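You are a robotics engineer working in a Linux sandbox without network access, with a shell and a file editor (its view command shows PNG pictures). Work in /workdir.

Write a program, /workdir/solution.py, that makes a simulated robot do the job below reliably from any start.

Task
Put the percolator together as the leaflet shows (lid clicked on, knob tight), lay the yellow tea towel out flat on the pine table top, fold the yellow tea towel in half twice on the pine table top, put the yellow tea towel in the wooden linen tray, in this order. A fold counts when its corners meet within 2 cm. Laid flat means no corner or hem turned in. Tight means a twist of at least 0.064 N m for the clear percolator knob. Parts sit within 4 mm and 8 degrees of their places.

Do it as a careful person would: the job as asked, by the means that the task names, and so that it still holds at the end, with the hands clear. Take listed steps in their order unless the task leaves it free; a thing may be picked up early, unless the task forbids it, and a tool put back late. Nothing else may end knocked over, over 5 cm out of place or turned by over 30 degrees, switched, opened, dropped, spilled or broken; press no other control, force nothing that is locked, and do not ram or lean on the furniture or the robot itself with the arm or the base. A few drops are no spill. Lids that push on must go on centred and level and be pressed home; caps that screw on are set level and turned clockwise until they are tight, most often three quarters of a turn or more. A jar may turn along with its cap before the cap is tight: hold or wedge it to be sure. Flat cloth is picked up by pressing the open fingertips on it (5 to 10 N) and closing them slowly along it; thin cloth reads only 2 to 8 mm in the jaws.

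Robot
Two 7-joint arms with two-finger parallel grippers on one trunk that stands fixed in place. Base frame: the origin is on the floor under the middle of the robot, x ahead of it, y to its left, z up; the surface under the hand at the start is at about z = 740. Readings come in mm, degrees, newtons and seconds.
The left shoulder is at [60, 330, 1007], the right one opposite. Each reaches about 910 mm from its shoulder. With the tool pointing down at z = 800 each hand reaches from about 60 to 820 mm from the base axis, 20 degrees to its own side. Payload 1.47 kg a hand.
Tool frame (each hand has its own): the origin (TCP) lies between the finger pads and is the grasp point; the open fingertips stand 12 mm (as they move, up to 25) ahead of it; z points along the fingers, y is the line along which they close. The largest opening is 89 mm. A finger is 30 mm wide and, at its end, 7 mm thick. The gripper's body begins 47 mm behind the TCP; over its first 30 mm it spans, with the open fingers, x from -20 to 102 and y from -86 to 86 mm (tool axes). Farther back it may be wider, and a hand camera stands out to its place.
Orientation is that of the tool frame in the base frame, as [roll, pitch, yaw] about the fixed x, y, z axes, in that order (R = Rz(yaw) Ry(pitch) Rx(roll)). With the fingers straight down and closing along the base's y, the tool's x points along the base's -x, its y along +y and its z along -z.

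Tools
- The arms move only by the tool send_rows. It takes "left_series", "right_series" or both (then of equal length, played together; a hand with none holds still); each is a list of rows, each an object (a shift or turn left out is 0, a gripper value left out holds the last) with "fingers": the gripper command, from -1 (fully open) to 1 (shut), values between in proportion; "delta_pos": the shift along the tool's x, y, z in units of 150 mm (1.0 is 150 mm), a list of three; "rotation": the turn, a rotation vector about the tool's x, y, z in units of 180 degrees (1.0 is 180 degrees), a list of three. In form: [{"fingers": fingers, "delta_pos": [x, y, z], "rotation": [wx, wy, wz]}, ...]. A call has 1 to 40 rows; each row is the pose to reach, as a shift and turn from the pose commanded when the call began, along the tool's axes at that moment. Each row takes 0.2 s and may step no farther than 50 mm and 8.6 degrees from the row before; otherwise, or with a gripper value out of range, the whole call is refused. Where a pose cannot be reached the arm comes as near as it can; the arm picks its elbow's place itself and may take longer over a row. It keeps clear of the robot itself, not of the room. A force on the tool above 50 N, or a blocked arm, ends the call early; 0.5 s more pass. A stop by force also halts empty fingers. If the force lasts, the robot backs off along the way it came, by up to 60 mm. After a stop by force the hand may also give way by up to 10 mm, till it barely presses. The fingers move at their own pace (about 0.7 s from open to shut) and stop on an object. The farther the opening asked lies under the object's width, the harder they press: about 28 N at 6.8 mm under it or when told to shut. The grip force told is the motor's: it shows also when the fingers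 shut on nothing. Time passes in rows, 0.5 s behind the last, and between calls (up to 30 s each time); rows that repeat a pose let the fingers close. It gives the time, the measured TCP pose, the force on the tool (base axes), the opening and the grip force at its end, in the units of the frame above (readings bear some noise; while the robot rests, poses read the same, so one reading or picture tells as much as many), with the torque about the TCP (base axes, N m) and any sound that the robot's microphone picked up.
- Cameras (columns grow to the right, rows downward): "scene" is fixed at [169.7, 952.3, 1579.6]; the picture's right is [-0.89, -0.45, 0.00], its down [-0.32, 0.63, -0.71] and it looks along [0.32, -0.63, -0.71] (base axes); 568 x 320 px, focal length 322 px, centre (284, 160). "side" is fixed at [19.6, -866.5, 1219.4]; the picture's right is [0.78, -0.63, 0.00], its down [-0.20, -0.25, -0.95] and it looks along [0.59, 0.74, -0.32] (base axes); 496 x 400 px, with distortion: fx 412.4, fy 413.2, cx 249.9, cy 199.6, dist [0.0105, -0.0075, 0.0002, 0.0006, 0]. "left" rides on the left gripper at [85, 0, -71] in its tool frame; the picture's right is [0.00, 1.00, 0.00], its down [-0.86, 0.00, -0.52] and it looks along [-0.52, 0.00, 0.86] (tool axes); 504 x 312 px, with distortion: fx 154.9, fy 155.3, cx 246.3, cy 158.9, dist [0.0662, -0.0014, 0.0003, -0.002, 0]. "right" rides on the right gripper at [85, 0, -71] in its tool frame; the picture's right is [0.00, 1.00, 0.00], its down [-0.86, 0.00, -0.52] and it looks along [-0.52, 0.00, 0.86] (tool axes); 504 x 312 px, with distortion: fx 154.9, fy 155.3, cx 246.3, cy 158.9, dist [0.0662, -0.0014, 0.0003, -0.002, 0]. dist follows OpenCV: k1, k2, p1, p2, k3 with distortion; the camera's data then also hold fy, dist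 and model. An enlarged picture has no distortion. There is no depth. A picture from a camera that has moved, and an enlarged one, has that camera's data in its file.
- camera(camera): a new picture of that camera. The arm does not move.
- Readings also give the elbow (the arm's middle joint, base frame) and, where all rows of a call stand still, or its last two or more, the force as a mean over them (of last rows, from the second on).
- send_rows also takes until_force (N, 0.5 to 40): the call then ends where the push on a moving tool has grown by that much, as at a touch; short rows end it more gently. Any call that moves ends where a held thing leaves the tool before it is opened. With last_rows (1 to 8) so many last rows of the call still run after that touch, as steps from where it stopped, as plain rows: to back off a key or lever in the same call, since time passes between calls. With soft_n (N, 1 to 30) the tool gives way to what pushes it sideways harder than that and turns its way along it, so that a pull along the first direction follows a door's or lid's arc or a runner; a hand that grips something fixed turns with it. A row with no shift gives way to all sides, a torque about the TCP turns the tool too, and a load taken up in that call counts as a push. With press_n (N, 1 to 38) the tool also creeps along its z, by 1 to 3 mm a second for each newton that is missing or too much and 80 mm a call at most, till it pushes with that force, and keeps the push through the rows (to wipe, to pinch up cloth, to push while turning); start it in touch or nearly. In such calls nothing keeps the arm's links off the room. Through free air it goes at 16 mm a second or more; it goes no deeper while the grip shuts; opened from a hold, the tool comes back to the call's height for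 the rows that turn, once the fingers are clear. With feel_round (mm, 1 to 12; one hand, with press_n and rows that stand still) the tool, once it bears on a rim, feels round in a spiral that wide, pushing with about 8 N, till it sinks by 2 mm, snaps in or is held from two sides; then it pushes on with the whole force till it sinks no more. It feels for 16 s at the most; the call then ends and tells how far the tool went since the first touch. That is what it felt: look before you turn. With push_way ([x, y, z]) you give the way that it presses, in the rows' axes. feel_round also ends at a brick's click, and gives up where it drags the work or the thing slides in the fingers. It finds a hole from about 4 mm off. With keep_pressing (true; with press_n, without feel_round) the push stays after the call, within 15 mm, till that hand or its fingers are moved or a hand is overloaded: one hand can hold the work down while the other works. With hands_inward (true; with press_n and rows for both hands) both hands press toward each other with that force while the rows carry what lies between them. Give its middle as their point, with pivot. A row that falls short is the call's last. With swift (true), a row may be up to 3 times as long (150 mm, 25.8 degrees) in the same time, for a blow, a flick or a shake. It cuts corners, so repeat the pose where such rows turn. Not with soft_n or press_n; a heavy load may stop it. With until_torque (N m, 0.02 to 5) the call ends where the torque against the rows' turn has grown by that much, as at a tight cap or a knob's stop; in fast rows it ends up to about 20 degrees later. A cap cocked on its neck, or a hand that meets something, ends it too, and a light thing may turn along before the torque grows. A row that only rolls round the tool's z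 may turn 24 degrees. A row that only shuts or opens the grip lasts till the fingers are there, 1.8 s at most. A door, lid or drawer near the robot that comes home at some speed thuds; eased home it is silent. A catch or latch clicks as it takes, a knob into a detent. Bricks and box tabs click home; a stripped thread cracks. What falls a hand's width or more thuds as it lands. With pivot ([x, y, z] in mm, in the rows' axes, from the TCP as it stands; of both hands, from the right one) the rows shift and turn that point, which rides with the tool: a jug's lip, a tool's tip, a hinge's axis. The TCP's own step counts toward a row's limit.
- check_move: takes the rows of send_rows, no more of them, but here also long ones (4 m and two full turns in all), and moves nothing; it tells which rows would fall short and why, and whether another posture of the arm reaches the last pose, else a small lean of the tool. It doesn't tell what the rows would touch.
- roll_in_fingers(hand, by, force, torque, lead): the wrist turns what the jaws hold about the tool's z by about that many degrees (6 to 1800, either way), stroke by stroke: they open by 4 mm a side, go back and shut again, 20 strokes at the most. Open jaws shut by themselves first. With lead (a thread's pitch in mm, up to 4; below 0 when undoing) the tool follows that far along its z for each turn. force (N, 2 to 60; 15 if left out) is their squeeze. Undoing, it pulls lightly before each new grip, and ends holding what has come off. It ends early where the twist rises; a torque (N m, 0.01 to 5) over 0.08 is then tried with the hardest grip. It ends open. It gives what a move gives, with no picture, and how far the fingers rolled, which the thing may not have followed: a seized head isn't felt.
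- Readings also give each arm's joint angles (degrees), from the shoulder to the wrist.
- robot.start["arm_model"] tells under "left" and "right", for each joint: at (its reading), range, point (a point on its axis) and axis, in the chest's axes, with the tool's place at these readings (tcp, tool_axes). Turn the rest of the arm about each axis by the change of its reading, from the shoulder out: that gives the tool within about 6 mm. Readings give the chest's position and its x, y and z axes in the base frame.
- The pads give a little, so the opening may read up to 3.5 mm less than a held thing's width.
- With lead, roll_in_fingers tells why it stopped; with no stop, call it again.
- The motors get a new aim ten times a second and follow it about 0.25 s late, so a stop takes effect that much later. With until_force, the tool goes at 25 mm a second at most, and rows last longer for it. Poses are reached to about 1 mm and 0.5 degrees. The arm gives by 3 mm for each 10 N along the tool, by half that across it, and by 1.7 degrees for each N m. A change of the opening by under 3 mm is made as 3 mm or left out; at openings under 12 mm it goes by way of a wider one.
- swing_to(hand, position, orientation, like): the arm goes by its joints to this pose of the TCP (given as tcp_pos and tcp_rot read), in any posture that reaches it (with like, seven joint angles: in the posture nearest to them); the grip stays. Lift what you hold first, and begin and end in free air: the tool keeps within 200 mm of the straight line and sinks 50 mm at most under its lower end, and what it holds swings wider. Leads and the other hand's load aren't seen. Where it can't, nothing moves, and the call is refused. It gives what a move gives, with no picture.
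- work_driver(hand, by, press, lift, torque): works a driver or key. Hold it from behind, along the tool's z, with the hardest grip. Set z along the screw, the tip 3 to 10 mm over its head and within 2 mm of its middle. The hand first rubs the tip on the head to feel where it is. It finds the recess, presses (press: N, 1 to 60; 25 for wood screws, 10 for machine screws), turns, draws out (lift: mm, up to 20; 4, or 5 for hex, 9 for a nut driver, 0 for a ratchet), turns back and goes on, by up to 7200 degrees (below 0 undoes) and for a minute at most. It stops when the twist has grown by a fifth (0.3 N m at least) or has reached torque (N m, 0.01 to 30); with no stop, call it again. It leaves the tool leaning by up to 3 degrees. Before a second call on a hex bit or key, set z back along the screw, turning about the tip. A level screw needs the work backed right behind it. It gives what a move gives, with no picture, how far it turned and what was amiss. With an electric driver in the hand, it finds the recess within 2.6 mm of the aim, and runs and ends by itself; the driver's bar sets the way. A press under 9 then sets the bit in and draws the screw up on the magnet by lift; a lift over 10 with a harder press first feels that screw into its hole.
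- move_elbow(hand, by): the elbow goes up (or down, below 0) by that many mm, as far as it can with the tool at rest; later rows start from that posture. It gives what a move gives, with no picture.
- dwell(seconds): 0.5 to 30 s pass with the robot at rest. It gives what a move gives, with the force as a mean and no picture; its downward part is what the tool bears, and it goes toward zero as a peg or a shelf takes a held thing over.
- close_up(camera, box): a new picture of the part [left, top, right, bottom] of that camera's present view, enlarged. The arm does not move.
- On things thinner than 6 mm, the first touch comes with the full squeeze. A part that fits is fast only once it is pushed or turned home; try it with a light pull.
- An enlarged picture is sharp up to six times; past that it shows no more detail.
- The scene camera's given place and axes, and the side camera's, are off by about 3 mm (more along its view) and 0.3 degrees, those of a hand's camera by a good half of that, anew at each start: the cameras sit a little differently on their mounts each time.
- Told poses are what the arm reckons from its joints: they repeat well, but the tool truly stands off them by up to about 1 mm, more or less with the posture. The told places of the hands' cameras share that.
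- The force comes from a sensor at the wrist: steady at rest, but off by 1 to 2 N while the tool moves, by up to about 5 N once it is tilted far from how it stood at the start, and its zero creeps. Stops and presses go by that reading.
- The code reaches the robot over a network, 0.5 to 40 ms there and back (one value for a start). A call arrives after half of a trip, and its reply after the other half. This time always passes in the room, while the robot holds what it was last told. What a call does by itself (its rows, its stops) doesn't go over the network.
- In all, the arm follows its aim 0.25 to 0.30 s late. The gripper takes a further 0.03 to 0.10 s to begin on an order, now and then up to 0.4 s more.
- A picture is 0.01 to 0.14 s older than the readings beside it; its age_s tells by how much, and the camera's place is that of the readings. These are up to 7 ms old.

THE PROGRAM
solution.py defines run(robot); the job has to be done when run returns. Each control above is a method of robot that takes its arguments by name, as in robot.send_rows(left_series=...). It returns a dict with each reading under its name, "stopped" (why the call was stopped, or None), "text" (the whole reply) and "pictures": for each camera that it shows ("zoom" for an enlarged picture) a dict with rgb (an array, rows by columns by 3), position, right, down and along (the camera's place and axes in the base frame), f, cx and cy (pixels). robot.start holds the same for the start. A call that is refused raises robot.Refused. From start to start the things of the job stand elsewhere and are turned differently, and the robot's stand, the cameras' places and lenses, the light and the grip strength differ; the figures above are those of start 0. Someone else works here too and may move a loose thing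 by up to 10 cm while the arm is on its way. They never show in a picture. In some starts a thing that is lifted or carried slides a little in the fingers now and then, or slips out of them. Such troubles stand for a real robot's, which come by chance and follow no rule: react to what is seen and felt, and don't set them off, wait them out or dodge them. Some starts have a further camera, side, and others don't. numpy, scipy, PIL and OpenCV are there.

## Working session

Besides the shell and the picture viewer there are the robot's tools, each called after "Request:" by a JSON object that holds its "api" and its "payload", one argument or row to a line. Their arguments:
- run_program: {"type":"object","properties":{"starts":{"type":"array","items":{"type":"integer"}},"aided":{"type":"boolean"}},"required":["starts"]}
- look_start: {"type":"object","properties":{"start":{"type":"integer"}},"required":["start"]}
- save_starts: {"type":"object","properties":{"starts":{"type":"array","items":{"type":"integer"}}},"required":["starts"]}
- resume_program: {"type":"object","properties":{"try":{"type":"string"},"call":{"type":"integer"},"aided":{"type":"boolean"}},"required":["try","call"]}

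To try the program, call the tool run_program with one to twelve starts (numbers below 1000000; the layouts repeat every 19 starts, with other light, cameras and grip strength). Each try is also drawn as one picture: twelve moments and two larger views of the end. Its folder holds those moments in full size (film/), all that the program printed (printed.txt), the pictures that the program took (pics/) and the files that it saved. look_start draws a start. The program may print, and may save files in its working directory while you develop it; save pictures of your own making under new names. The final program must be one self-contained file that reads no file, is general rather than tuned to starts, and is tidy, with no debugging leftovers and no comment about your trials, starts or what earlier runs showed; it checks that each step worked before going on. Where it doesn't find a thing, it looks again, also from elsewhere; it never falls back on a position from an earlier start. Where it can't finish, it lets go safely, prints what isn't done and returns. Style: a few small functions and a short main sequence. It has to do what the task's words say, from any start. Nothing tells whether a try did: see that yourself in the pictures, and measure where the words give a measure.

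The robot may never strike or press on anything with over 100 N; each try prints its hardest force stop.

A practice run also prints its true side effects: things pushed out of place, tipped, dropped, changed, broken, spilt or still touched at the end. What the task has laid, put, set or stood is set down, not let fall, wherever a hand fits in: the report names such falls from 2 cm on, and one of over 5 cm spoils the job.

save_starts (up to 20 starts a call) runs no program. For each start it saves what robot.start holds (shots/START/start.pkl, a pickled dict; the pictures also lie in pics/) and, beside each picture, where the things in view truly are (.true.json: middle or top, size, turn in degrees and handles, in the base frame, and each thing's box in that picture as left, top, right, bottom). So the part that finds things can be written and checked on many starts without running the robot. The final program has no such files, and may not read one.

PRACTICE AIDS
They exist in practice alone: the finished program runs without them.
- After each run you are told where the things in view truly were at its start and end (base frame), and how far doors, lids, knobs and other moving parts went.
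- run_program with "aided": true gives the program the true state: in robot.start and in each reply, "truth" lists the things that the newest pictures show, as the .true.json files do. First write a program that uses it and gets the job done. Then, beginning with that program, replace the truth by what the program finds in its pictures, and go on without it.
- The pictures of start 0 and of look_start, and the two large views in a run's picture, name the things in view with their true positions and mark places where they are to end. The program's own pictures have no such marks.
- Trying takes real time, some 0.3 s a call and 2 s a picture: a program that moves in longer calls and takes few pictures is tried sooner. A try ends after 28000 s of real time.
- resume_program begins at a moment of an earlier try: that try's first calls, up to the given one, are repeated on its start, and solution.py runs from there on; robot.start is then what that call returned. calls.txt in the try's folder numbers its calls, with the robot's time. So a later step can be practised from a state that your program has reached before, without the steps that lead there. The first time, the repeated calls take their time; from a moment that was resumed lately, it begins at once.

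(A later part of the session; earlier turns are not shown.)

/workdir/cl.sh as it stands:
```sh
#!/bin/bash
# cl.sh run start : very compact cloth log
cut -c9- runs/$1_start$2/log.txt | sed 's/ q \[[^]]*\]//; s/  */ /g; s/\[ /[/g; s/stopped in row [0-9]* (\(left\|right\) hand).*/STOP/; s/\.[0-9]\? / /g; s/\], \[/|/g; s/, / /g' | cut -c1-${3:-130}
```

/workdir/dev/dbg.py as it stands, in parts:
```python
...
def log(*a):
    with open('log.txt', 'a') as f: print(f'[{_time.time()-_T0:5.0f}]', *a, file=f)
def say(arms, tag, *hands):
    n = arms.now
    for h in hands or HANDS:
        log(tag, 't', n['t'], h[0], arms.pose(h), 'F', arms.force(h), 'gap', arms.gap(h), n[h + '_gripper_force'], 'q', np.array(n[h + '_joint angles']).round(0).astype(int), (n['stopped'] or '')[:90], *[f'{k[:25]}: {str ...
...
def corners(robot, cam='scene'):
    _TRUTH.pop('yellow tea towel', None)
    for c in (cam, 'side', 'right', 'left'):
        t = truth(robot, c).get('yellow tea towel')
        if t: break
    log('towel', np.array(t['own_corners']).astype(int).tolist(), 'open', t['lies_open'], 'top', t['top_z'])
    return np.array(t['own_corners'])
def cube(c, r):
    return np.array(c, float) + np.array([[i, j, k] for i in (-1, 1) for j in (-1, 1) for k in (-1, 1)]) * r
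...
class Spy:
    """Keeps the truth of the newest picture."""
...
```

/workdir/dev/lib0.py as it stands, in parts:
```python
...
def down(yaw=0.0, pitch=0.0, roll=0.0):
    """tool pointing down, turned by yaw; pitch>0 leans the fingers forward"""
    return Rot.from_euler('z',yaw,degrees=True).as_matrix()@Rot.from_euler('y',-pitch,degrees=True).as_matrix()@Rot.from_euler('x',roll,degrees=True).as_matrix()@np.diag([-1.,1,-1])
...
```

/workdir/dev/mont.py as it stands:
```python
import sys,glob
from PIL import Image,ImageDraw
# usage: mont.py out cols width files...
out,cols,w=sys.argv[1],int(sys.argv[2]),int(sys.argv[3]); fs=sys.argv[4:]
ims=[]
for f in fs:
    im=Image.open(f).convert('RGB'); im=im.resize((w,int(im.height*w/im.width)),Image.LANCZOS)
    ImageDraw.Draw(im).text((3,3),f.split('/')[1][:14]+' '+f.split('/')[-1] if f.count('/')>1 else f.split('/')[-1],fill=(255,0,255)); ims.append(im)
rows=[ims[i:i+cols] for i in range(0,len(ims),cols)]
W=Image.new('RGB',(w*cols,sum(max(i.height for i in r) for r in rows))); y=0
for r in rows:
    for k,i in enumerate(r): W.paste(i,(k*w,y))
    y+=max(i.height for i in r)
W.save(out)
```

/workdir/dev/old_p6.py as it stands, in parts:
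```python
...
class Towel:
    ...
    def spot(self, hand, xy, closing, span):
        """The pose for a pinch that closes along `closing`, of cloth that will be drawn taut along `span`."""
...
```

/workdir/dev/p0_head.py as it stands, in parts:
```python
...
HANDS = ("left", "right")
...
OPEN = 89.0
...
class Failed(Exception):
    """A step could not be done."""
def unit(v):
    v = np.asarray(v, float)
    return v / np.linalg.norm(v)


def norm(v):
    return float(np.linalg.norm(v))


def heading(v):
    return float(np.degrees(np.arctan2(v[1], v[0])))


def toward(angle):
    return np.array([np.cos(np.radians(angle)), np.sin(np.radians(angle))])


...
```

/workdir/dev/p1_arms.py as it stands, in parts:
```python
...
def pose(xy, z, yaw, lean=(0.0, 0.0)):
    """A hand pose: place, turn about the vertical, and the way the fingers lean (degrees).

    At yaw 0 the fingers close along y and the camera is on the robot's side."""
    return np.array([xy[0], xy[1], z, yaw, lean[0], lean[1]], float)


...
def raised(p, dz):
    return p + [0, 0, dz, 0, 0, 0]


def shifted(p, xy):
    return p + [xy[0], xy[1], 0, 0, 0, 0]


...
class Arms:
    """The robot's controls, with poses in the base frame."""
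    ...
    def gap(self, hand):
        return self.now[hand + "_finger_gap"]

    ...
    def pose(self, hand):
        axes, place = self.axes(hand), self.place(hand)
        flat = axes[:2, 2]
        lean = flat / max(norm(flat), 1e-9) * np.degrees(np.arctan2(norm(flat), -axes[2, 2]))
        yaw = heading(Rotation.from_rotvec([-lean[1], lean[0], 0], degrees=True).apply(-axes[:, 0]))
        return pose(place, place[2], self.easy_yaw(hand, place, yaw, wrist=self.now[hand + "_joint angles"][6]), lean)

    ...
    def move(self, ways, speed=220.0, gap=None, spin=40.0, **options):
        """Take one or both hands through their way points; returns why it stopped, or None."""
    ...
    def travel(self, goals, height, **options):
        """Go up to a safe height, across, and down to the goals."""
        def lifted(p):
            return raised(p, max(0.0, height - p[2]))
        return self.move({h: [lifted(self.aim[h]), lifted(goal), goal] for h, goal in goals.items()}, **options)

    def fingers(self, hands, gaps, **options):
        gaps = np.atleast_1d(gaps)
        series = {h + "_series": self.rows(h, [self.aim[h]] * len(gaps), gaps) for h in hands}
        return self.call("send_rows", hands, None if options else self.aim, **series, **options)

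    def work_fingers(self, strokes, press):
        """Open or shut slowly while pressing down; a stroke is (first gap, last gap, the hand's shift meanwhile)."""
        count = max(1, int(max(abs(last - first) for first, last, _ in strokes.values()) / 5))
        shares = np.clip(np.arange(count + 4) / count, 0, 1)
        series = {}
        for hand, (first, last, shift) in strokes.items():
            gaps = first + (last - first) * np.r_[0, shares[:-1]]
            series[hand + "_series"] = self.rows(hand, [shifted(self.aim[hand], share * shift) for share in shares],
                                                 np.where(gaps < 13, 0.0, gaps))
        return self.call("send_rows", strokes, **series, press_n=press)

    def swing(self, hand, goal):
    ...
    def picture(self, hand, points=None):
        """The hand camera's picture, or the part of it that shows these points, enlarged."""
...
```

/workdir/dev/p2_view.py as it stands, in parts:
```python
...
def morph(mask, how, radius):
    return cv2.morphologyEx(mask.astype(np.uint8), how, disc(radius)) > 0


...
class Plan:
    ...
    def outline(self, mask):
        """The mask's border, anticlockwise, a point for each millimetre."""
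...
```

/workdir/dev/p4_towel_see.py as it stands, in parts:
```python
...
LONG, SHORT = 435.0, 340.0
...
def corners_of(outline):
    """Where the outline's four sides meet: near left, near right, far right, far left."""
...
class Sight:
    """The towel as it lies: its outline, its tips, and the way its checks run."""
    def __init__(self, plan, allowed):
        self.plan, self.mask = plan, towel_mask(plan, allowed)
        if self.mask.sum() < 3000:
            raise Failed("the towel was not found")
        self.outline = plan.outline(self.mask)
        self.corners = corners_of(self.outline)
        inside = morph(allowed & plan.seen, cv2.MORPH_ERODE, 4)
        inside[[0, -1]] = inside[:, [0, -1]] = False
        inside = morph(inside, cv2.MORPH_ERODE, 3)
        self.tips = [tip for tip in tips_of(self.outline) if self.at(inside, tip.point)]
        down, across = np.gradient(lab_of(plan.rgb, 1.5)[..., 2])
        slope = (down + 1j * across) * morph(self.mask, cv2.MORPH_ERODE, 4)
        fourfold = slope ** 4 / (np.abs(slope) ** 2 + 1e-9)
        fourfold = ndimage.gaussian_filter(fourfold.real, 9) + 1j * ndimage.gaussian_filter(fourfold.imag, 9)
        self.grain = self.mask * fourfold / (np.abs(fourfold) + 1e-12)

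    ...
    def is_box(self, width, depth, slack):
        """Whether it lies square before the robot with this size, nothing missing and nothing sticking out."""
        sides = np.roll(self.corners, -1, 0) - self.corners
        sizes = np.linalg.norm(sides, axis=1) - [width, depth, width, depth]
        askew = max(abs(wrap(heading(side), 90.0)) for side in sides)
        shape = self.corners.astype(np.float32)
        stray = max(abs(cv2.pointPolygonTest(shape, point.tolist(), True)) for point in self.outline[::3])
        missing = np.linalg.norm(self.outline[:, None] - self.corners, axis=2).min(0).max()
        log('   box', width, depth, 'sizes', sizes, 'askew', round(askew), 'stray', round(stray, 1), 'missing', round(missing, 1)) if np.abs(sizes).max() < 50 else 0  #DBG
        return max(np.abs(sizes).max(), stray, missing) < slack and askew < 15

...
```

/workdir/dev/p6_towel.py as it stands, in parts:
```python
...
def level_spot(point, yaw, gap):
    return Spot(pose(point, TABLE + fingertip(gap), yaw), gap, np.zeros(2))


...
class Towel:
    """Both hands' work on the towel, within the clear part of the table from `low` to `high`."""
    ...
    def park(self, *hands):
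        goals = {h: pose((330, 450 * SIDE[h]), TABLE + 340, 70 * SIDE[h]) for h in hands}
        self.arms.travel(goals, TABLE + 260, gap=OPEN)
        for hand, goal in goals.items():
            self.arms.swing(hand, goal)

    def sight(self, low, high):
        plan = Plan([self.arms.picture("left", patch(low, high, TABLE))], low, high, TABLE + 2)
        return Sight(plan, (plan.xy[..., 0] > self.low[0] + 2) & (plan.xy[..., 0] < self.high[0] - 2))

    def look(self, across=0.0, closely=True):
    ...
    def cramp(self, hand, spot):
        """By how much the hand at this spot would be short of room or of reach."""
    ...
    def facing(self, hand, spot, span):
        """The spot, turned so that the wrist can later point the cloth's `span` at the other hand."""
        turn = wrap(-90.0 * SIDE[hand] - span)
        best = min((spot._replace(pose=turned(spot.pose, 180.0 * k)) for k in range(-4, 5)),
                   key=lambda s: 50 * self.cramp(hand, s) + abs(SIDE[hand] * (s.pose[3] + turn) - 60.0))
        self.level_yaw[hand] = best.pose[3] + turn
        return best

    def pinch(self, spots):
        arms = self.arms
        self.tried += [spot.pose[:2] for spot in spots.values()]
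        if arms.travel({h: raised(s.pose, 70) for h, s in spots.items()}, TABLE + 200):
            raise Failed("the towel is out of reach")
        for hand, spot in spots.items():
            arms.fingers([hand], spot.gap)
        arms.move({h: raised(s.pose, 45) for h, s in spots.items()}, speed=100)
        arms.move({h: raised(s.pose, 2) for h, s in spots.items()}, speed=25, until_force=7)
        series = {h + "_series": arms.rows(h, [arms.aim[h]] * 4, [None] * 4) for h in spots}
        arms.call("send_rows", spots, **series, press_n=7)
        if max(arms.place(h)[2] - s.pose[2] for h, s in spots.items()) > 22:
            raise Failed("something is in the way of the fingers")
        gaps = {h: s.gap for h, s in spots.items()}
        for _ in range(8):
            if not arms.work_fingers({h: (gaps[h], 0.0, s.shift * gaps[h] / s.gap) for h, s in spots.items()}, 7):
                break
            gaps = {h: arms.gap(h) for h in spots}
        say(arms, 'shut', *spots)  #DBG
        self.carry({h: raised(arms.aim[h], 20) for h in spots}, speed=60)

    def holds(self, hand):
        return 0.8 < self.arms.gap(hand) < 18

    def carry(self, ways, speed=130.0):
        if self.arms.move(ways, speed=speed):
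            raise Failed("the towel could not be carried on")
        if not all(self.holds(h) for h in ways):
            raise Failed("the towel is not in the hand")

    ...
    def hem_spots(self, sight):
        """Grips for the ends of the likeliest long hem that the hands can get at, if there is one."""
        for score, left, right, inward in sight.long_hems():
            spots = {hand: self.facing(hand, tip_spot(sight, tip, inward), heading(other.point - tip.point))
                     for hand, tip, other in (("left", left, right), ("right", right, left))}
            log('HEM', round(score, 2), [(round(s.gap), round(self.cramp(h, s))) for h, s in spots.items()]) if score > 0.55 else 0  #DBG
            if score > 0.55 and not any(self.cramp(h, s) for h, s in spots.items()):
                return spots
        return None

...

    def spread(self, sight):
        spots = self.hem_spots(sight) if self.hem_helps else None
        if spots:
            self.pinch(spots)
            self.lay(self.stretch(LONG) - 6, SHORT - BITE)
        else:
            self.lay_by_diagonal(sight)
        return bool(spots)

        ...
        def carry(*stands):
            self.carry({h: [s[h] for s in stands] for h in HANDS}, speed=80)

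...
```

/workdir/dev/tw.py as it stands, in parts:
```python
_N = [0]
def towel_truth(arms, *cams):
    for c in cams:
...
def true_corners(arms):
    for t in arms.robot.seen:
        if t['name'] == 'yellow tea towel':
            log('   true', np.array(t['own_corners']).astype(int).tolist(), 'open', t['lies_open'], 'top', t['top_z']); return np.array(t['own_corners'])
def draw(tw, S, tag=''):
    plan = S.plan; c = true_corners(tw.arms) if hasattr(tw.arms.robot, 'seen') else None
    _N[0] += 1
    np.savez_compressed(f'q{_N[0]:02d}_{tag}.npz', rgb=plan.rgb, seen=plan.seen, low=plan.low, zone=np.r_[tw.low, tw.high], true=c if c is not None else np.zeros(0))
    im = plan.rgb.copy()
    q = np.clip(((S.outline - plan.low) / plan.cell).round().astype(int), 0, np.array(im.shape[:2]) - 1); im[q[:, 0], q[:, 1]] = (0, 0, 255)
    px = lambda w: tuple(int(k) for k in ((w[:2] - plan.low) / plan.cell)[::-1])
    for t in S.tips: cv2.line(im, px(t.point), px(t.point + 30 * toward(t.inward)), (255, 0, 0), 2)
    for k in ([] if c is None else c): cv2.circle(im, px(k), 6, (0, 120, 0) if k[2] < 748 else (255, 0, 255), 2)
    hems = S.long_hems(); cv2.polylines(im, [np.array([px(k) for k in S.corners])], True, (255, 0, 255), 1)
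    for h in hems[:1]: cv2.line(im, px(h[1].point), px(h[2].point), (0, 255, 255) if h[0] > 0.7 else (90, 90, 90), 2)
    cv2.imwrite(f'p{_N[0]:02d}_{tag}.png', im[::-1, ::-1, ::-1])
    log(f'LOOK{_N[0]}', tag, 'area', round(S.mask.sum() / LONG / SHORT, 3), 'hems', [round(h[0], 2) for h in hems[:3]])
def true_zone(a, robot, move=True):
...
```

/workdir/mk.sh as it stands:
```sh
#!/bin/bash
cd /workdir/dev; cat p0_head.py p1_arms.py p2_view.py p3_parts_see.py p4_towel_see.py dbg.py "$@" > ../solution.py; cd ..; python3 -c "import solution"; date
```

View /workdir/m0.png

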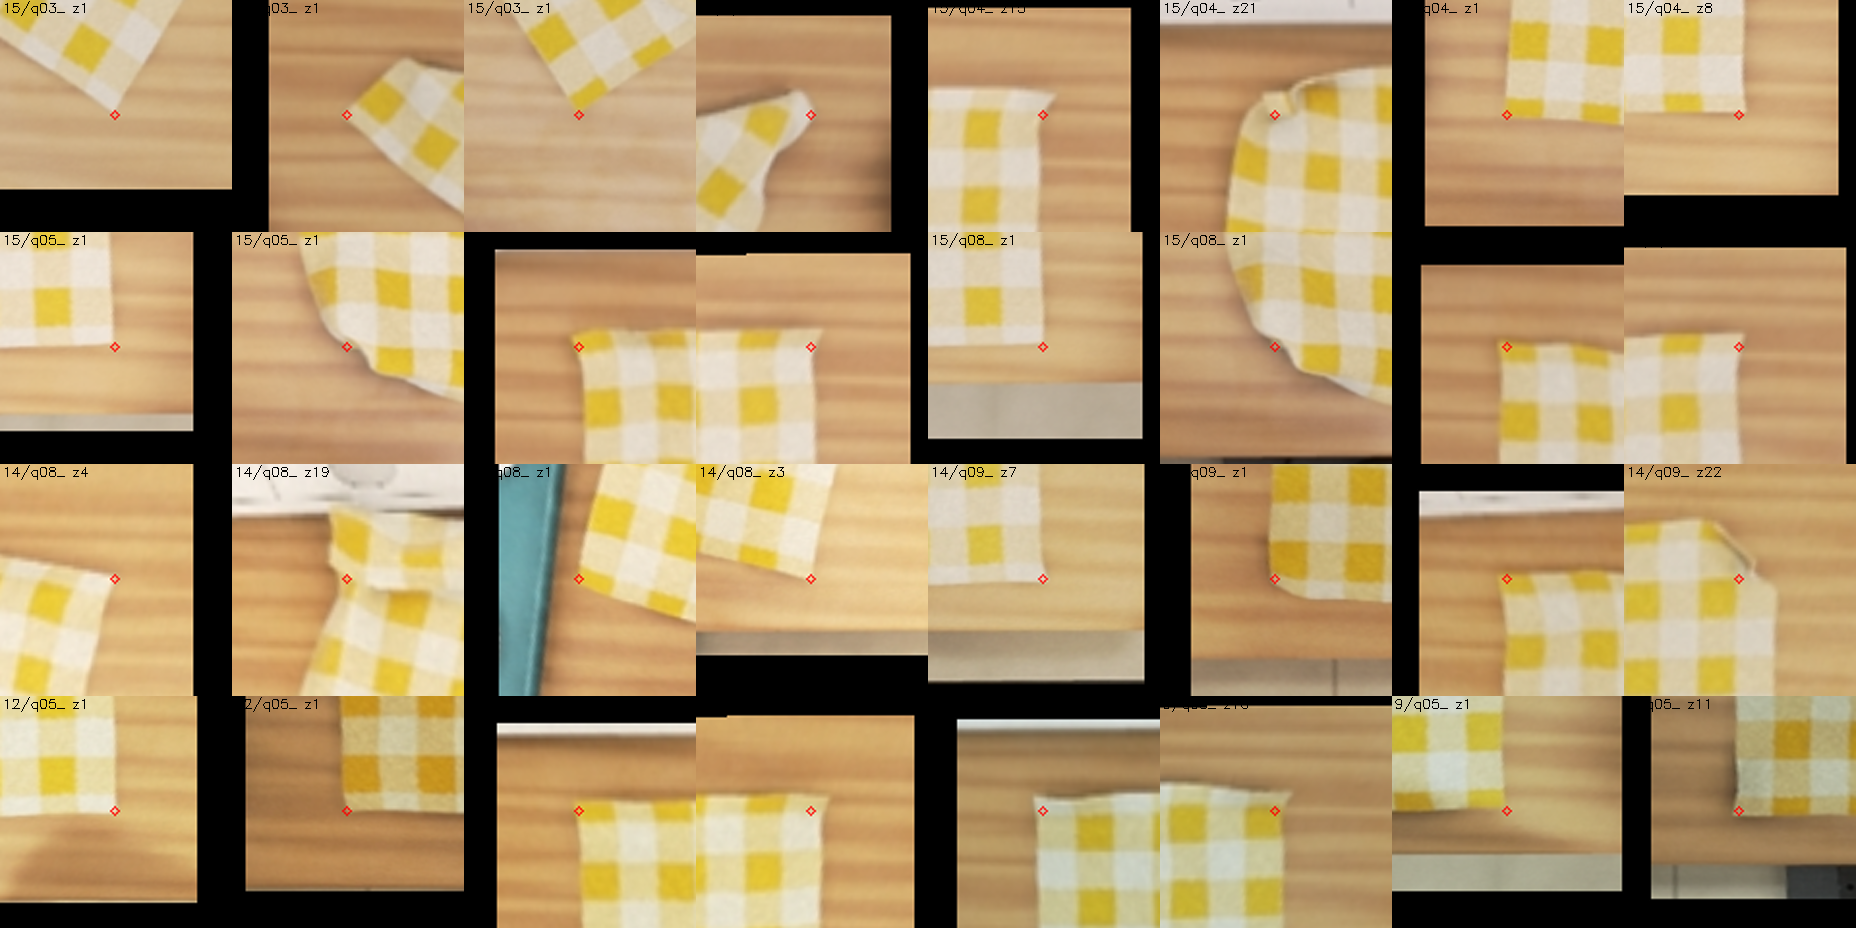

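```bash
cd /workdir; grep -n "camera" runs/040_start15/calls.txt | awk '{print $1,$2}' | cut -d: -f2 | tr '\n' ';'; echo; grep -n "camera" runs/040_start12/calls.txt | awk '{print $1,$2}' | cut -d: -f2 | tr '\n' ';'; echo; grep -h "zone\|shift" runs/040_start15/log.txt runs/040_start12/log.txt runs/040_start4/log.txt; grep -n "camera" runs/040_start4/calls.txt | awk '{print $1,$2}' | cut -d: -f2 | tr '\n' ';'
python3 - <<'E'
p='/workdir/dev/p6_towel.py'; s=open(p).read()
s=s.replace('''    def pinch(self, spots):
        arms = self.arms
        self.tried += [spot.pose[:2] for spot in spots.values()]
        if arms.travel''','''    def touch_down(self, spots, press):
        """Set the fingertips on their spots."""
        arms = self.arms
        mark(spots)  #DBG
        if arms.travel''')
s=s.replace('''until_force=7)
        series''','''until_force=press)
        series''')
s=s.replace('''**series, press_n=7)
        if max''','''**series, press_n=press)
        if max''')
s=s.replace('''of the fingers")
        gaps =''','''of the fingers")

    def pinch(self, spots):
        arms = self.arms
        self.tried += [spot.pose[:2] for spot in spots.values()]
        self.touch_down(spots, 7)
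        gaps =''')
s=s.replace('''        self.carry({h: raised(arms.aim[h], 20) for h in spots}, speed=60)
''','''        self.carry({h: raised(arms.aim[h], 20) for h in spots}, speed=60)
        if min(arms.gap(h) for h in spots) < 1.3:
            raise Failed("the grip of the towel is too slight")
''')
s=s.replace('''    def spread(self, sight):''','''    def iron(self, sight, corner):
        """Stroke a corner outward with one hand while the other holds the towel down."""
        arms, middle = self.arms, sight.corners.mean(0)
        hand, other = HANDS if corner[1] > middle[1] else HANDS[::-1]
        out = unit(corner - middle)
        spots = {h: self.facing(h, level_spot(place, heading(out) + 90, 0.0), heading(out) + 180 * (h == hand))
                 for h, place in ((hand, corner - 85 * out), (other, middle - 50 * out))}
        self.touch_down(spots, 4)
        arms.move({hand: shifted(arms.aim[hand], 92 * out), other: arms.aim[other]}, speed=40, press_n=4)
        say(arms, 'ironed')  #DBG
        arms.move({h: raised(arms.aim[h], 70) for h in HANDS}, speed=100)

    def spread(self, sight):''')
s=s.replace("return Sight(plan, (plan.xy[..., 0] > self.low[0] + 2) & (plan.xy[..., 0] < self.high[0] - 2))","return Sight(plan, (plan.xy > self.low + 2).all(-1) & (plan.xy[..., 0] < self.high[0] - 2))")
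s=s.replace("if score > 0.55 and not any(self.cramp(h, s) for h, s in spots.items()):","if score > 0.55 and max(self.cramp(h, s) for h, s in spots.items()) < 6:")
open(p,'w').write(s)
p='/workdir/dev/p4_towel_see.py'; s=open(p).read()
s=s.replace('''        inside = morph(allowed & plan.seen, cv2.MORPH_ERODE, 4)
        inside[[0, -1]] = inside[:, [0, -1]] = False
        inside = morph(inside, cv2.MORPH_ERODE, 3)
''','''        inside = allowed & plan.seen
        inside[[0, -1]] = inside[:, [0, -1]] = False
        inside = morph(inside, cv2.MORPH_ERODE, 4)
''')
s=s.replace('''        self.corners = corners_of(self.outline)
''','''        self.corners = corners_of(self.outline)
        self.missing = np.linalg.norm(self.outline[:, None] - self.corners, axis=2).min(0)
''')
s=s.replace('''        missing = np.linalg.norm(self.outline[:, None] - self.corners, axis=2).min(0).max()
''','''        missing = self.missing.max()
''')
open(p,'w').write(s)
p='/workdir/dev/tw.py'; s=open(p).read()
s=s.replace("    cv2.imwrite(f'p{_N[0]:02d}_{tag}.png', im[::-1, ::-1, ::-1])\n","    cv2.imwrite(f'p{_N[0]:02d}_{tag}.png', im[::-1, ::-1, ::-1]); _LAST[:] = [im, px, f'p{_N[0]:02d}_{tag}.png']\n")
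s=s.replace("_N = [0]\n","""_N = [0]; _LAST = []
def mark(spots):
    if not _LAST: return
    im, px, f = _LAST
    for s in spots.values():
        for k in (-1, 1):
            c = s.pose[:2] + k * (s.gap / 2 + 3) * toward(s.pose[3] + 90); cv2.line(im, px(c - 15 * toward(s.pose[3])), px(c + 15 * toward(s.pose[3])), (0, 0, 0), 4)
    cv2.imwrite(f, im[::-1, ::-1, ::-1])
""")
open(p,'w').write(s)
E
```

```text
4 8.6;6 8.6;9 12.4;12 18.2;15 24.0;19 32.1;20 32.1;22 34.5;32 57.6;34 58.2;49 91.0;68 136.9;70 137.5;90 180.9;92 181.4;112 225.2;114 225.7;134 270.9;136 271.4;156 315.4;158 316.1;178 360.1;180 360.6;200 404.9;202 405.5;222 450.3;224 450.9;244 495.0;246 495.8;
4 8.6;6 8.7;9 12.2;12 18.1;15 23.9;19 32.1;20 32.1;22 34.4;32 57.5;34 58.2;49 92.5;68 137.7;70 138.3;90 183.0;92 183.7;112 227.8;114 228.4;131 263.3;133 263.9;149 291.3;151 291.9;167 321.0;169 321.5;185 349.0;187 349.6;203 377.4;205 378.1;221 407.2;223 407.8;239 437.1;241 437.7;
[   29] shift [ 0.5 -0.1 -1.4]
[   52] zone [ 265. -464.] [673.5 121. ]
[   29] shift [ 0.8 -0.   0.4]
[   56] zone [ 215. -396.] [623.5 194. ]
[   29] shift [-0.8 -0.4 -0.3]
[   49] zone [ 265. -421.] [665.8 169. ]
4 8.6;6 8.7;9 12.4;12 18.3;15 24.1;19 31.8;20 31.8;22 34.2;32 56.8;34 57.4;49 91.2;68 134.1;70 134.6;85 168.9;104 217.1;106 217.6;126 263.9;128 264.5;149 309.5;151 310.2;171 354.2;173 354.9;190 390.5;192 391.1;208 418.6;210 419.1;226 448.3;228 449.0;244 476.5;246 477.1;262 506.3;264 507.0;
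```

```bash
cd /workdir; cat > dev/e22.py <<'E'
F1 = 17.0; F2 = 12.0; BIAS = 3.0; BITE = 38.0; BITE2 = 40.0; LIMIT = 480
def run(robot):
    a = Arms(Spy(robot)); a.camera_shift['left'] = np.array([0.5, -0.1, -1.4]); tw = Towel(a, (265, -464), (673.5, 121))
    for k in range(2):
        S = tw.look(); log('MISS', S.missing); S.is_box(LONG, SHORT, 12)
        if S.missing.max() < 8: return
        tw.iron(S, S.corners[S.missing.argmax()]); tw.park('right', 'left')
    S = tw.look(); log('MISS', S.missing); S.is_box(LONG, SHORT, 12)
E
./mk.sh p6_towel.py tw.py e22.py
```

```text
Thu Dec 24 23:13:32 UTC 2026
```

Request:
{"api": "resume_program", "payload": {
  "try": "040_start15",
  "call": 89,
  "aided": true
}}

```text
start 15: the program crashed; ended at 226 s after 24 calls; force stops 0; side effects: linen box was pushed out of place; picture: runs/041_start15/film.png
truly, at the start (base frame, mm): percolator pot middle [606.0, 266.0, 802.0], turned 86.0 degrees; pump stem middle [476.0, 191.0, 808.0], turned -81.0 degrees; grounds basket middle [458.0, 283.0, 764.0], turned -81.0 degrees; spreader plate middle [365.0, 188.0, 750.0], turned -81.0 degrees; percolator lid middle [349.0, 312.0, 756.0], turned -81.0 degrees; clear percolator knob middle [447.0, 371.0, 758.0], turned -81.0 degrees; yellow tea towel middle [463.0, -31.0, 768.0], its own corners [[381.0, -100.0, 741.0], [449.0, 25.0, 741.0], [402.0, 39.0, 741.0], [544.0, -154.0, 741.0]], 23% lying open; pine table top top [670.0, -2.0, 740.0], turned 90.0 degrees; linen box top [463.0, -290.0, 746.0], turned -79.0 degrees; draining tray middle [405.0, 271.0, 746.0], turned -81.0 degrees; wooden linen tray middle [463.0, -290.0, 762.0], turned -79.0 degrees
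truly, at the end (base frame, mm): percolator pot middle [606.0, 266.0, 802.0], turned 86.0 degrees; pump stem middle [476.0, 191.0, 808.0], turned -81.0 degrees; grounds basket middle [458.0, 283.0, 764.0], turned -81.0 degrees; spreader plate middle [365.0, 188.0, 750.0], turned -81.0 degrees; percolator lid middle [349.0, 312.0, 756.0], turned -81.0 degrees; clear percolator knob middle [447.0, 371.0, 758.0], turned -81.0 degrees; yellow tea towel middle [579.0, -20.0, 755.0], its own corners [[653.0, -219.0, 750.0], [684.0, 111.0, 809.0], [521.0, 21.0, 741.0], [366.0, -107.0, 741.0]], 47% lying open; pine table top top [670.0, -2.0, 740.0], turned 90.0 degrees; linen box top [446.0, -576.0, 746.0], turned -90.0 degrees; percolator leaflet middle [771.0, -2.0, 873.0], turned -90.0 degrees; draining tray middle [405.0, 271.0, 746.0], turned -81.0 degrees; pod tower leaflet middle [979.0, -227.0, 873.0], turned -90.0 degrees
Traceback (most recent call last):
  File "solution.py", line 957, in run
    tw.iron(S, S.corners[S.missing.argmax()]); tw.park('right', 'left')
    ~~~~~~~^^^^^^^^^^^^^^^^^^^^^^^^^^^^^^^^^^
  File "solution.py", line 791, in iron
    self.touch_down(spots, 4)
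    ~~~~~~~~~~~~~~~^^^^^^^^^^
  File "solution.py", line 645, in touch_down
    raise Failed("the towel is out of reach")
<run_path>.Failed: the towel is out of reach
```

```bash
cd /workdir; ./cl.sh 041 15; ./ev.py 041 600 >/dev/null
```

```text
 true [[636 -363 755|628 42 761|326 80 741|310 -357 748]] open 0.98 top 761.0
LOOK1 area 0.996 hems [1.16 1.0]
MISS [4 5 2 22.8]
 box 435 340 sizes [6 2 -6 -5.4] askew 3 stray 16 missing 22.8
ironed t 205 l [657 65 765 320 -0 -0.4] F [-4 -3 5.1] gap 0 22 
ironed t 205 r [451 -180 765 -39 0 0.1] F [2 1 3 ] gap 0 20 
 true [[653 -219 750|684 111 809|521 21 741|366 -107 741]] open 0.47 top 809.0
LOOK2 area 0.452 hems []
MISS [108 34 11 4 ]
SHORT [('l' array([480 32 834]) array([471 19 834 45 0 0])) ('r' array([561 -77 830]) array([563 -71 834 -134 0 0]))] []
```

View /workdir/m0.png

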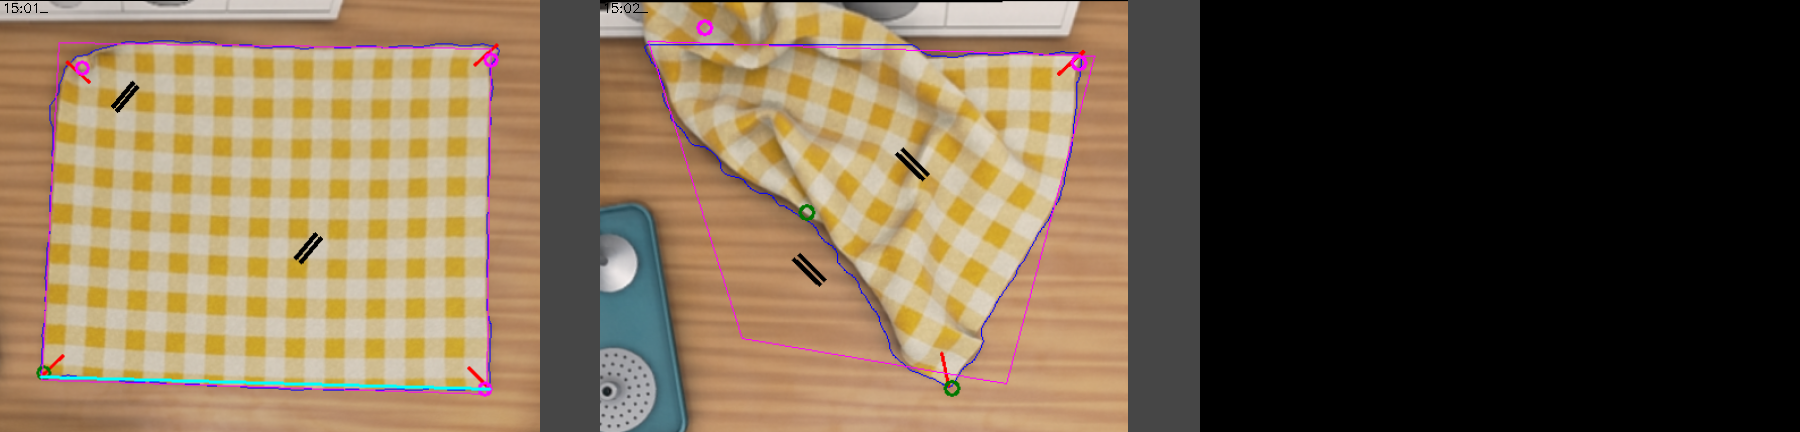

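```bash
cd /workdir; ls runs/041_start15/film; cat runs/041_start15/calls.txt | tail -26 | tr '\n' ';'; python3 dev/mont.py m1.png 4 470 $(ls runs/041_start15/film/* | head -12)
```

```text
00_0s.png
01_18s.png
02_30s.png
03_52s.png
04_63s.png
05_82s.png
06_97s.png
07_124s.png
08_141s.png
09_168s.png
10_189s.png
11_226s.png
88 177.3 s swing_to;89 180.9 s send_rows;90 181.9 s dwell;91 183.2 s send_rows;92 183.3 s camera;93 183.3 s close_up;94 183.8 s camera;95 183.8 s close_up;96 189.5 s send_rows;97 194.8 s send_rows;98 196.2 s send_rows;99 197.5 s send_rows;100 198.7 s send_rows;101 201.3 s send_rows;102 202.6 s send_rows;103 205.8 s send_rows;104 207.4 s send_rows;105 215.5 s send_rows;106 216.3 s swing_to;107 218.2 s swing_to;108 221.8 s send_rows;109 221.8 s camera;110 221.8 s close_up;111 222.1 s camera;112 222.2 s close_up;113 226.2 s send_rows;
```

View /workdir/m1.png

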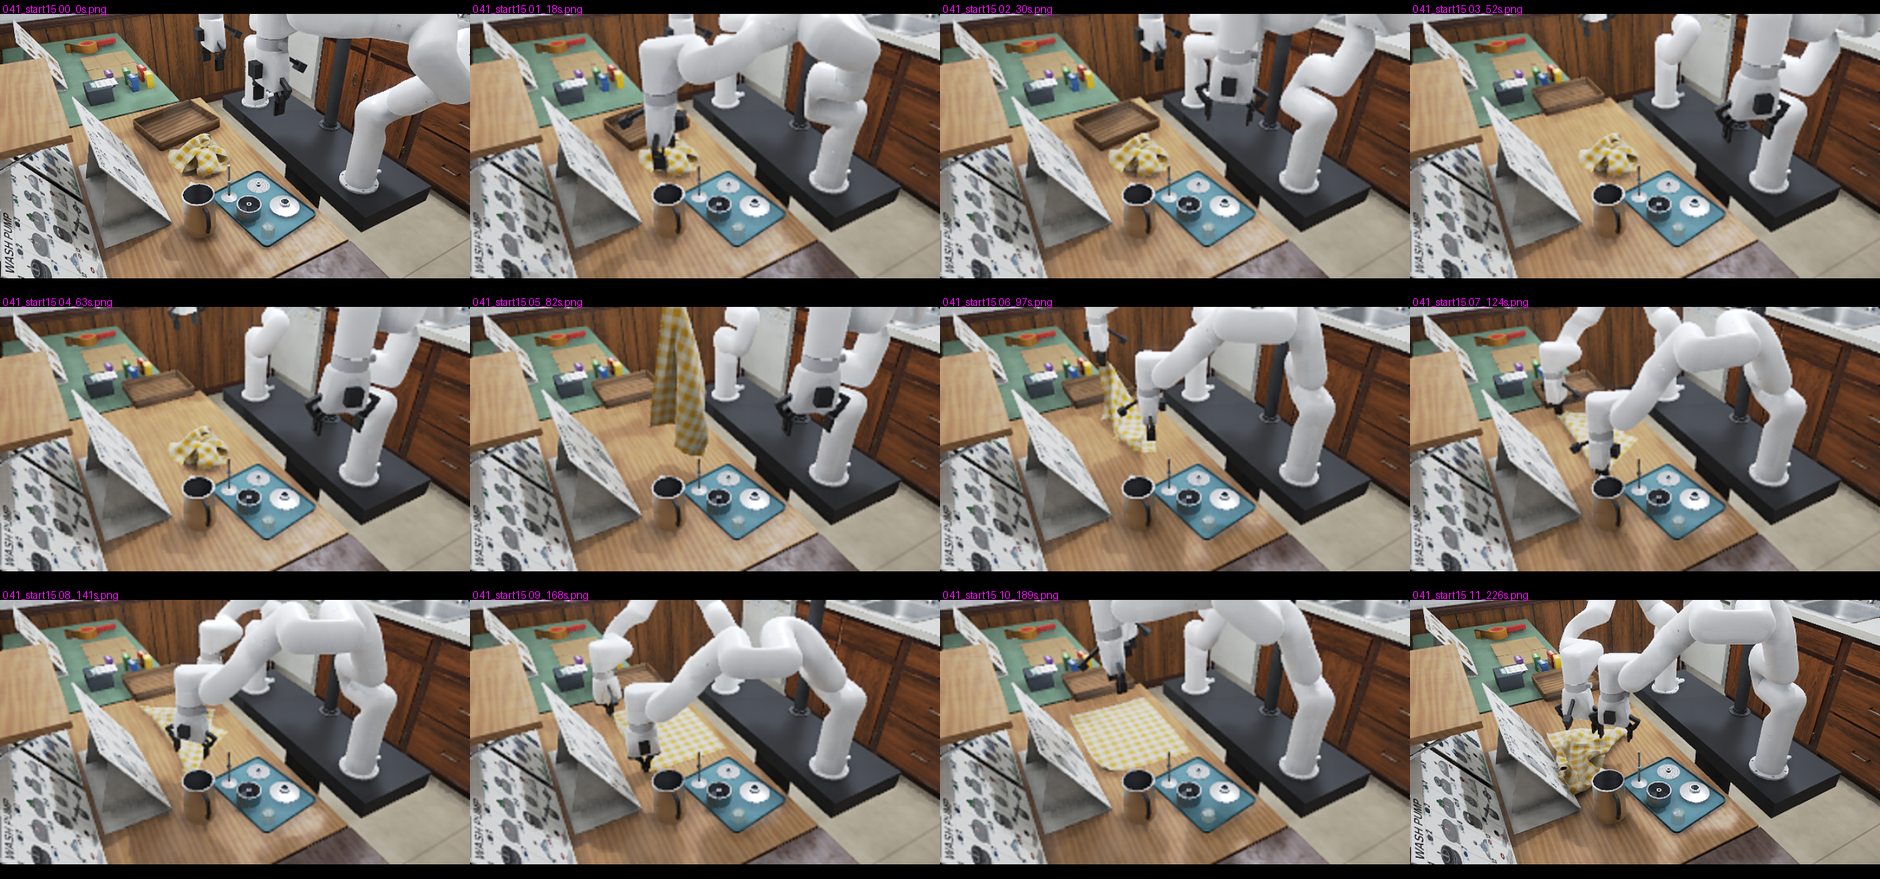

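```bash
cd /workdir; python3 - <<'E'
p='/workdir/dev/p6_towel.py'; s=open(p).read()
a=s.index("        self.touch_down(spots, 4)"); b=s.index("    def spread(self")
s=s[:a]+'''        self.touch_down(spots, 5)
        start = raised(arms.aim[hand], 3.0)
        arms.move({hand: start}, speed=30)
        say(arms, 'iron0')  #DBG
        arms.move({hand: shifted(start, 95 * out)}, speed=40)
        say(arms, 'ironed')  #DBG
        arms.move({hand: raised(arms.aim[hand], 70)}, speed=60)
        arms.move({other: raised(arms.aim[other], 70)}, speed=60)

'''+s[b:]
s=s.replace("level_spot(place, heading(out) + 90, 0.0)","level_spot(place, heading(out) + 90, 14.0)")
open(p,'w').write(s)
E
sed -i 's/if S.missing.max() < 8: return/if not 8 < S.missing.max() < 60: return/' dev/e22.py; ./mk.sh p6_towel.py tw.py e22.py
```

```text
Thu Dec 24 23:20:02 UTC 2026
```

Request:
{"api": "resume_program", "payload": {
  "try": "040_start15",
  "call": 89,
  "aided": true
}}

```text
start 15: the program ran to its end; ended at 257 s after 43 calls; force stops 0; side effects: linen box was pushed out of place; picture: runs/042_start15/film.png
truly, at the start (base frame, mm): percolator pot middle [606.0, 266.0, 802.0], turned 86.0 degrees; pump stem middle [476.0, 191.0, 808.0], turned -81.0 degrees; grounds basket middle [458.0, 283.0, 764.0], turned -81.0 degrees; spreader plate middle [365.0, 188.0, 750.0], turned -81.0 degrees; percolator lid middle [349.0, 312.0, 756.0], turned -81.0 degrees; clear percolator knob middle [447.0, 371.0, 758.0], turned -81.0 degrees; yellow tea towel middle [463.0, -31.0, 768.0], its own corners [[381.0, -100.0, 741.0], [449.0, 25.0, 741.0], [402.0, 39.0, 741.0], [544.0, -154.0, 741.0]], 23% lying open; pine table top top [670.0, -2.0, 740.0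], turned 90.0 degrees; linen box top [463.0, -290.0, 746.0], turned -79.0 degrees; draining tray middle [405.0, 271.0, 746.0], turned -81.0 degrees; wooden linen tray middle [463.0, -290.0, 762.0], turned -79.0 degrees
truly, at the end (base frame, mm): percolator pot middle [606.0, 266.0, 802.0], turned 86.0 degrees; pump stem middle [476.0, 191.0, 808.0], turned -81.0 degrees; grounds basket middle [458.0, 283.0, 764.0], turned -81.0 degrees; spreader plate middle [365.0, 188.0, 750.0], turned -81.0 degrees; percolator lid middle [349.0, 312.0, 756.0], turned -81.0 degrees; clear percolator knob middle [447.0, 371.0, 758.0], turned -81.0 degrees; yellow tea towel middle [523.0, -96.0, 747.0], its own corners [[653.0, -307.0, 753.0], [659.0, 87.0, 766.0], [446.0, 103.0, 741.0], [333.0, -270.0, 748.0]], 75% lying open; pine table top top [670.0, -2.0, 740.0], turned 90.0 degrees; linen box top [446.0, -576.0, 746.0], turned -90.0 degrees; wooden linen tray middle [446.0, -576.0, 762.0], turned -90.0 degrees; percolator leaflet middle [770.0, -2.0, 873.0], turned -90.0 degrees; ginger tin middle [432.0, -763.0, 778.0], turned -98.0 degrees
```

```bash
cd /workdir; ./cl.sh 042 15; ./ev.py 042 600 >/dev/null
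```

```text
 true [[636 -363 755|628 42 761|326 80 741|310 -357 748]] open 0.98 top 761.0
LOOK1 area 0.996 hems [1.15 1.01]
MISS [4 5 2 23 ]
 box 435 340 sizes [6 2 -6 -5.2] askew 3 stray 16 missing 23.0
iron0 t 203 l [600 0 766 320 0 -0.1] F [0 -0 2.4] gap 13 0 
iron0 t 203 r [451 -181 766 -39 0 0.2] F [-0 0 4.2] gap 14 0 
ironed t 206 l [659 72 768 320 -0 -0.2] F [-2 -3 0.7] gap 14 0 
ironed t 206 r [451 -180 766 -39 0 0.3] F [2 2 2.6] gap 14 0 
 true [[653 -307 753|659 87 766|446 103 741|335 -271 749]] open 0.75 top 784.0
LOOK2 area 0.763 hems [0.87]
MISS [3 22 1 5.9]
iron0 t 239 l [559 -66 766 134 0 0.1] F [-1 1 6.2] gap 14 0 
iron0 t 239 r [388 -233 767 -45 0 0.1] F [0 0 -0.3] gap 14 0 
ironed t 242 l [559 -66 766 134 0 -0 ] F [-1 0 5.9] gap 14 0 
ironed t 242 r [321 -302 769 -45 0 0.1] F [0 0 -0.3] gap 14 0 
 true [[653 -307 753|659 87 766|446 103 741|333 -270 748]] open 0.75 top 785.0
LOOK3 area 0.764 hems [0.9]
MISS [3 23 1 4.5]
```

View /workdir/m0.png

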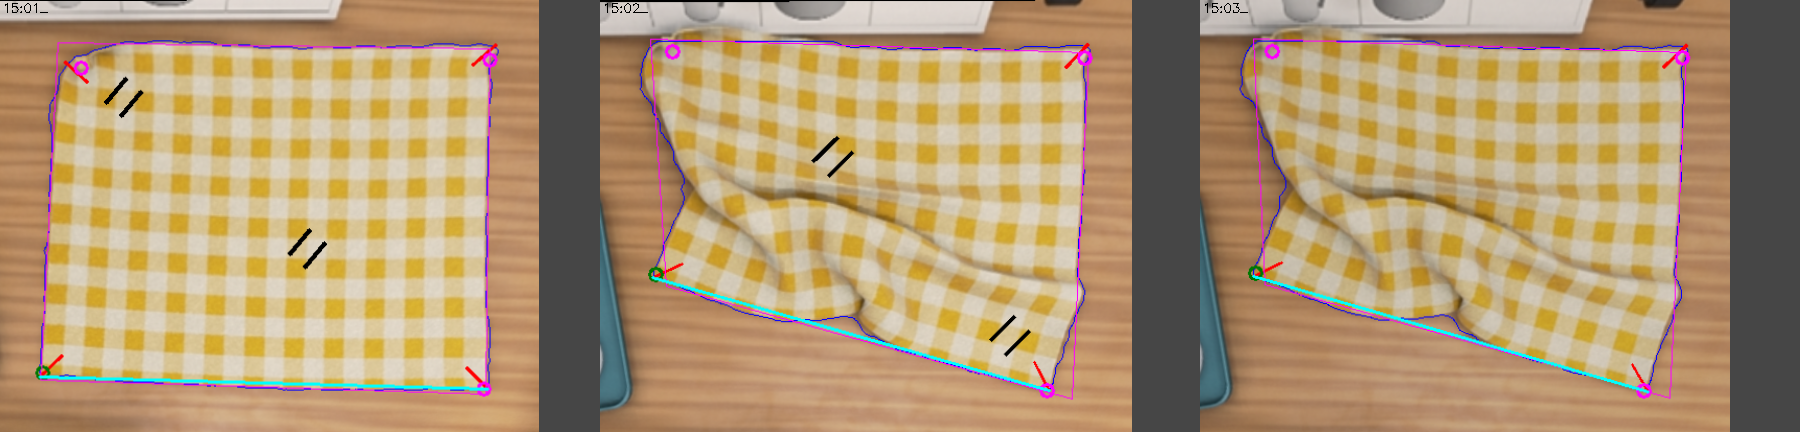

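```bash
cd /workdir; python3 - <<'E'
p='/workdir/dev/p6_towel.py'; s=open(p).read()
a=s.index("    def iron(self"); b=s.index("    def spread(self")
s=s[:a]+s[b:]
open(p,'w').write(s)
E
cat > dev/e22.py <<'E'
F1 = 17.0; F2 = 12.0; BIAS = 3.0; BITE = 38.0; BITE2 = 40.0; LIMIT = 480
def peek(a, c, tag):
    for yaw in (30,):
        a.travel({'left': pose(c[:2] - 35 * toward(yaw), 850, yaw)}, 870, gap=OPEN)
        v = a.picture('left', cube([c[0], c[1], 750], 38)); _N[0] += 1; cv2.imwrite(f'j{_N[0]:02d}_{tag}.png', v.rgb[..., ::-1])
    return true_corners(a)[1]
def run(robot):
    a = Arms(Spy(robot)); a.camera_shift['left'] = np.array([0.5, -0.1, -1.4]); tw = Towel(a, (265, -464), (673.5, 121))
    c = peek(a, np.array([628, 42]), 'first')
    for k, (yaw, gap, inset) in enumerate(((45, 70, 8), (135, 60, 5), (90, 60, 10))):
        tw.pinch({'left': level_spot(c[:2] - inset * toward(45), yaw, gap)})
        a.move({'left': shifted(a.aim['left'], (-10, -10))}); a.fingers(['left'], 40); a.move({'left': raised(a.aim['left'], 60)})
        c = peek(a, c, f'g{k}')
E
./mk.sh p6_towel.py tw.py e22.py
```

```text
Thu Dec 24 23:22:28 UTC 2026
```

Request:
{"api": "resume_program", "payload": {
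  "try": "040_start15",
  "call": 89,
  "aided": true
}}

```text
start 15: the program ran to its end; ended at 255 s after 43 calls; force stops 0; side effects: linen box was pushed out of place; picture: runs/043_start15/film.png
truly, at the start (base frame, mm): percolator pot middle [606.0, 266.0, 802.0], turned 86.0 degrees; pump stem middle [476.0, 191.0, 808.0], turned -81.0 degrees; grounds basket middle [458.0, 283.0, 764.0], turned -81.0 degrees; spreader plate middle [365.0, 188.0, 750.0], turned -81.0 degrees; percolator lid middle [349.0, 312.0, 756.0], turned -81.0 degrees; clear percolator knob middle [447.0, 371.0, 758.0], turned -81.0 degrees; yellow tea towel middle [463.0, -31.0, 768.0], its own corners [[381.0, -100.0, 741.0], [449.0, 25.0, 741.0], [402.0, 39.0, 741.0], [544.0, -154.0, 741.0]], 23% lying open; pine table top top [670.0, -2.0, 740.0], turned 90.0 degrees; linen box top [463.0, -290.0, 746.0], turned -79.0 degrees; draining tray middle [405.0, 271.0, 746.0], turned -81.0 degrees; wooden linen tray middle [463.0, -290.0, 762.0], turned -79.0 degrees
truly, at the end (base frame, mm): percolator pot middle [606.0, 266.0, 802.0], turned 86.0 degrees; pump stem middle [476.0, 191.0, 808.0], turned -81.0 degrees; grounds basket middle [458.0, 283.0, 764.0], turned -81.0 degrees; spreader plate middle [365.0, 188.0, 750.0], turned -81.0 degrees; percolator lid middle [349.0, 312.0, 756.0], turned -81.0 degrees; clear percolator knob middle [447.0, 371.0, 758.0], turned -81.0 degrees; yellow tea towel middle [510.0, -123.0, 743.0], its own corners [[658.0, -341.0, 751.0], [630.0, 18.0, 765.0], [387.0, 113.0, 741.0], [325.0, -320.0, 748.0]], 90% lying open; pine table top top [670.0, -2.0, 740.0], turned 90.0 degrees; linen box top [446.0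, -576.0, 746.0], turned -90.0 degrees; percolator leaflet middle [770.0, -2.0, 873.0], turned -90.0 degrees; draining tray middle [405.0, 271.0, 746.0], turned -81.0 degrees; wooden linen tray middle [446.0, -576.0, 762.0], turned -90.0 degrees; pump leaflet middle [979.0, 223.0, 873.0], turned -90.0 degrees; pod tower leaflet middle [979.0, -227.0, 873.0], turned -90.0 degrees; ginger tin middle [432.0, -763.0, 778.0], turned -98.0 degrees
```

```bash
cd /workdir; ./cl.sh 043 15; python3 dev/mont.py m0.png 4 470 runs/043_start15/j*.png
```

```text
 true [[636 -363 755|628 42 761|326 80 741|310 -357 748]] open 0.98 top 761.0
shut t 203 l [624 36 766 44 0 -0.1] F [-0 0 6.8] gap 6 5 
 true [[652 -346 751|627 25 741|355 93 741|318 -343 748]] open 0.91 top 775.0
shut t 225 l [625 20 768 135 0 -0.1] F [-0 0 7.3] gap 7 16 
 true [[658 -339 751|625 29 766|364 105 741|324 -331 748]] open 0.91 top 768.0
shut t 248 l [618 19 767 89 0 -0.3] F [-2 0 7.9] gap 12 26 
 true [[658 -341 751|630 18 765|387 113 741|325 -320 748]] open 0 top 771.0
```

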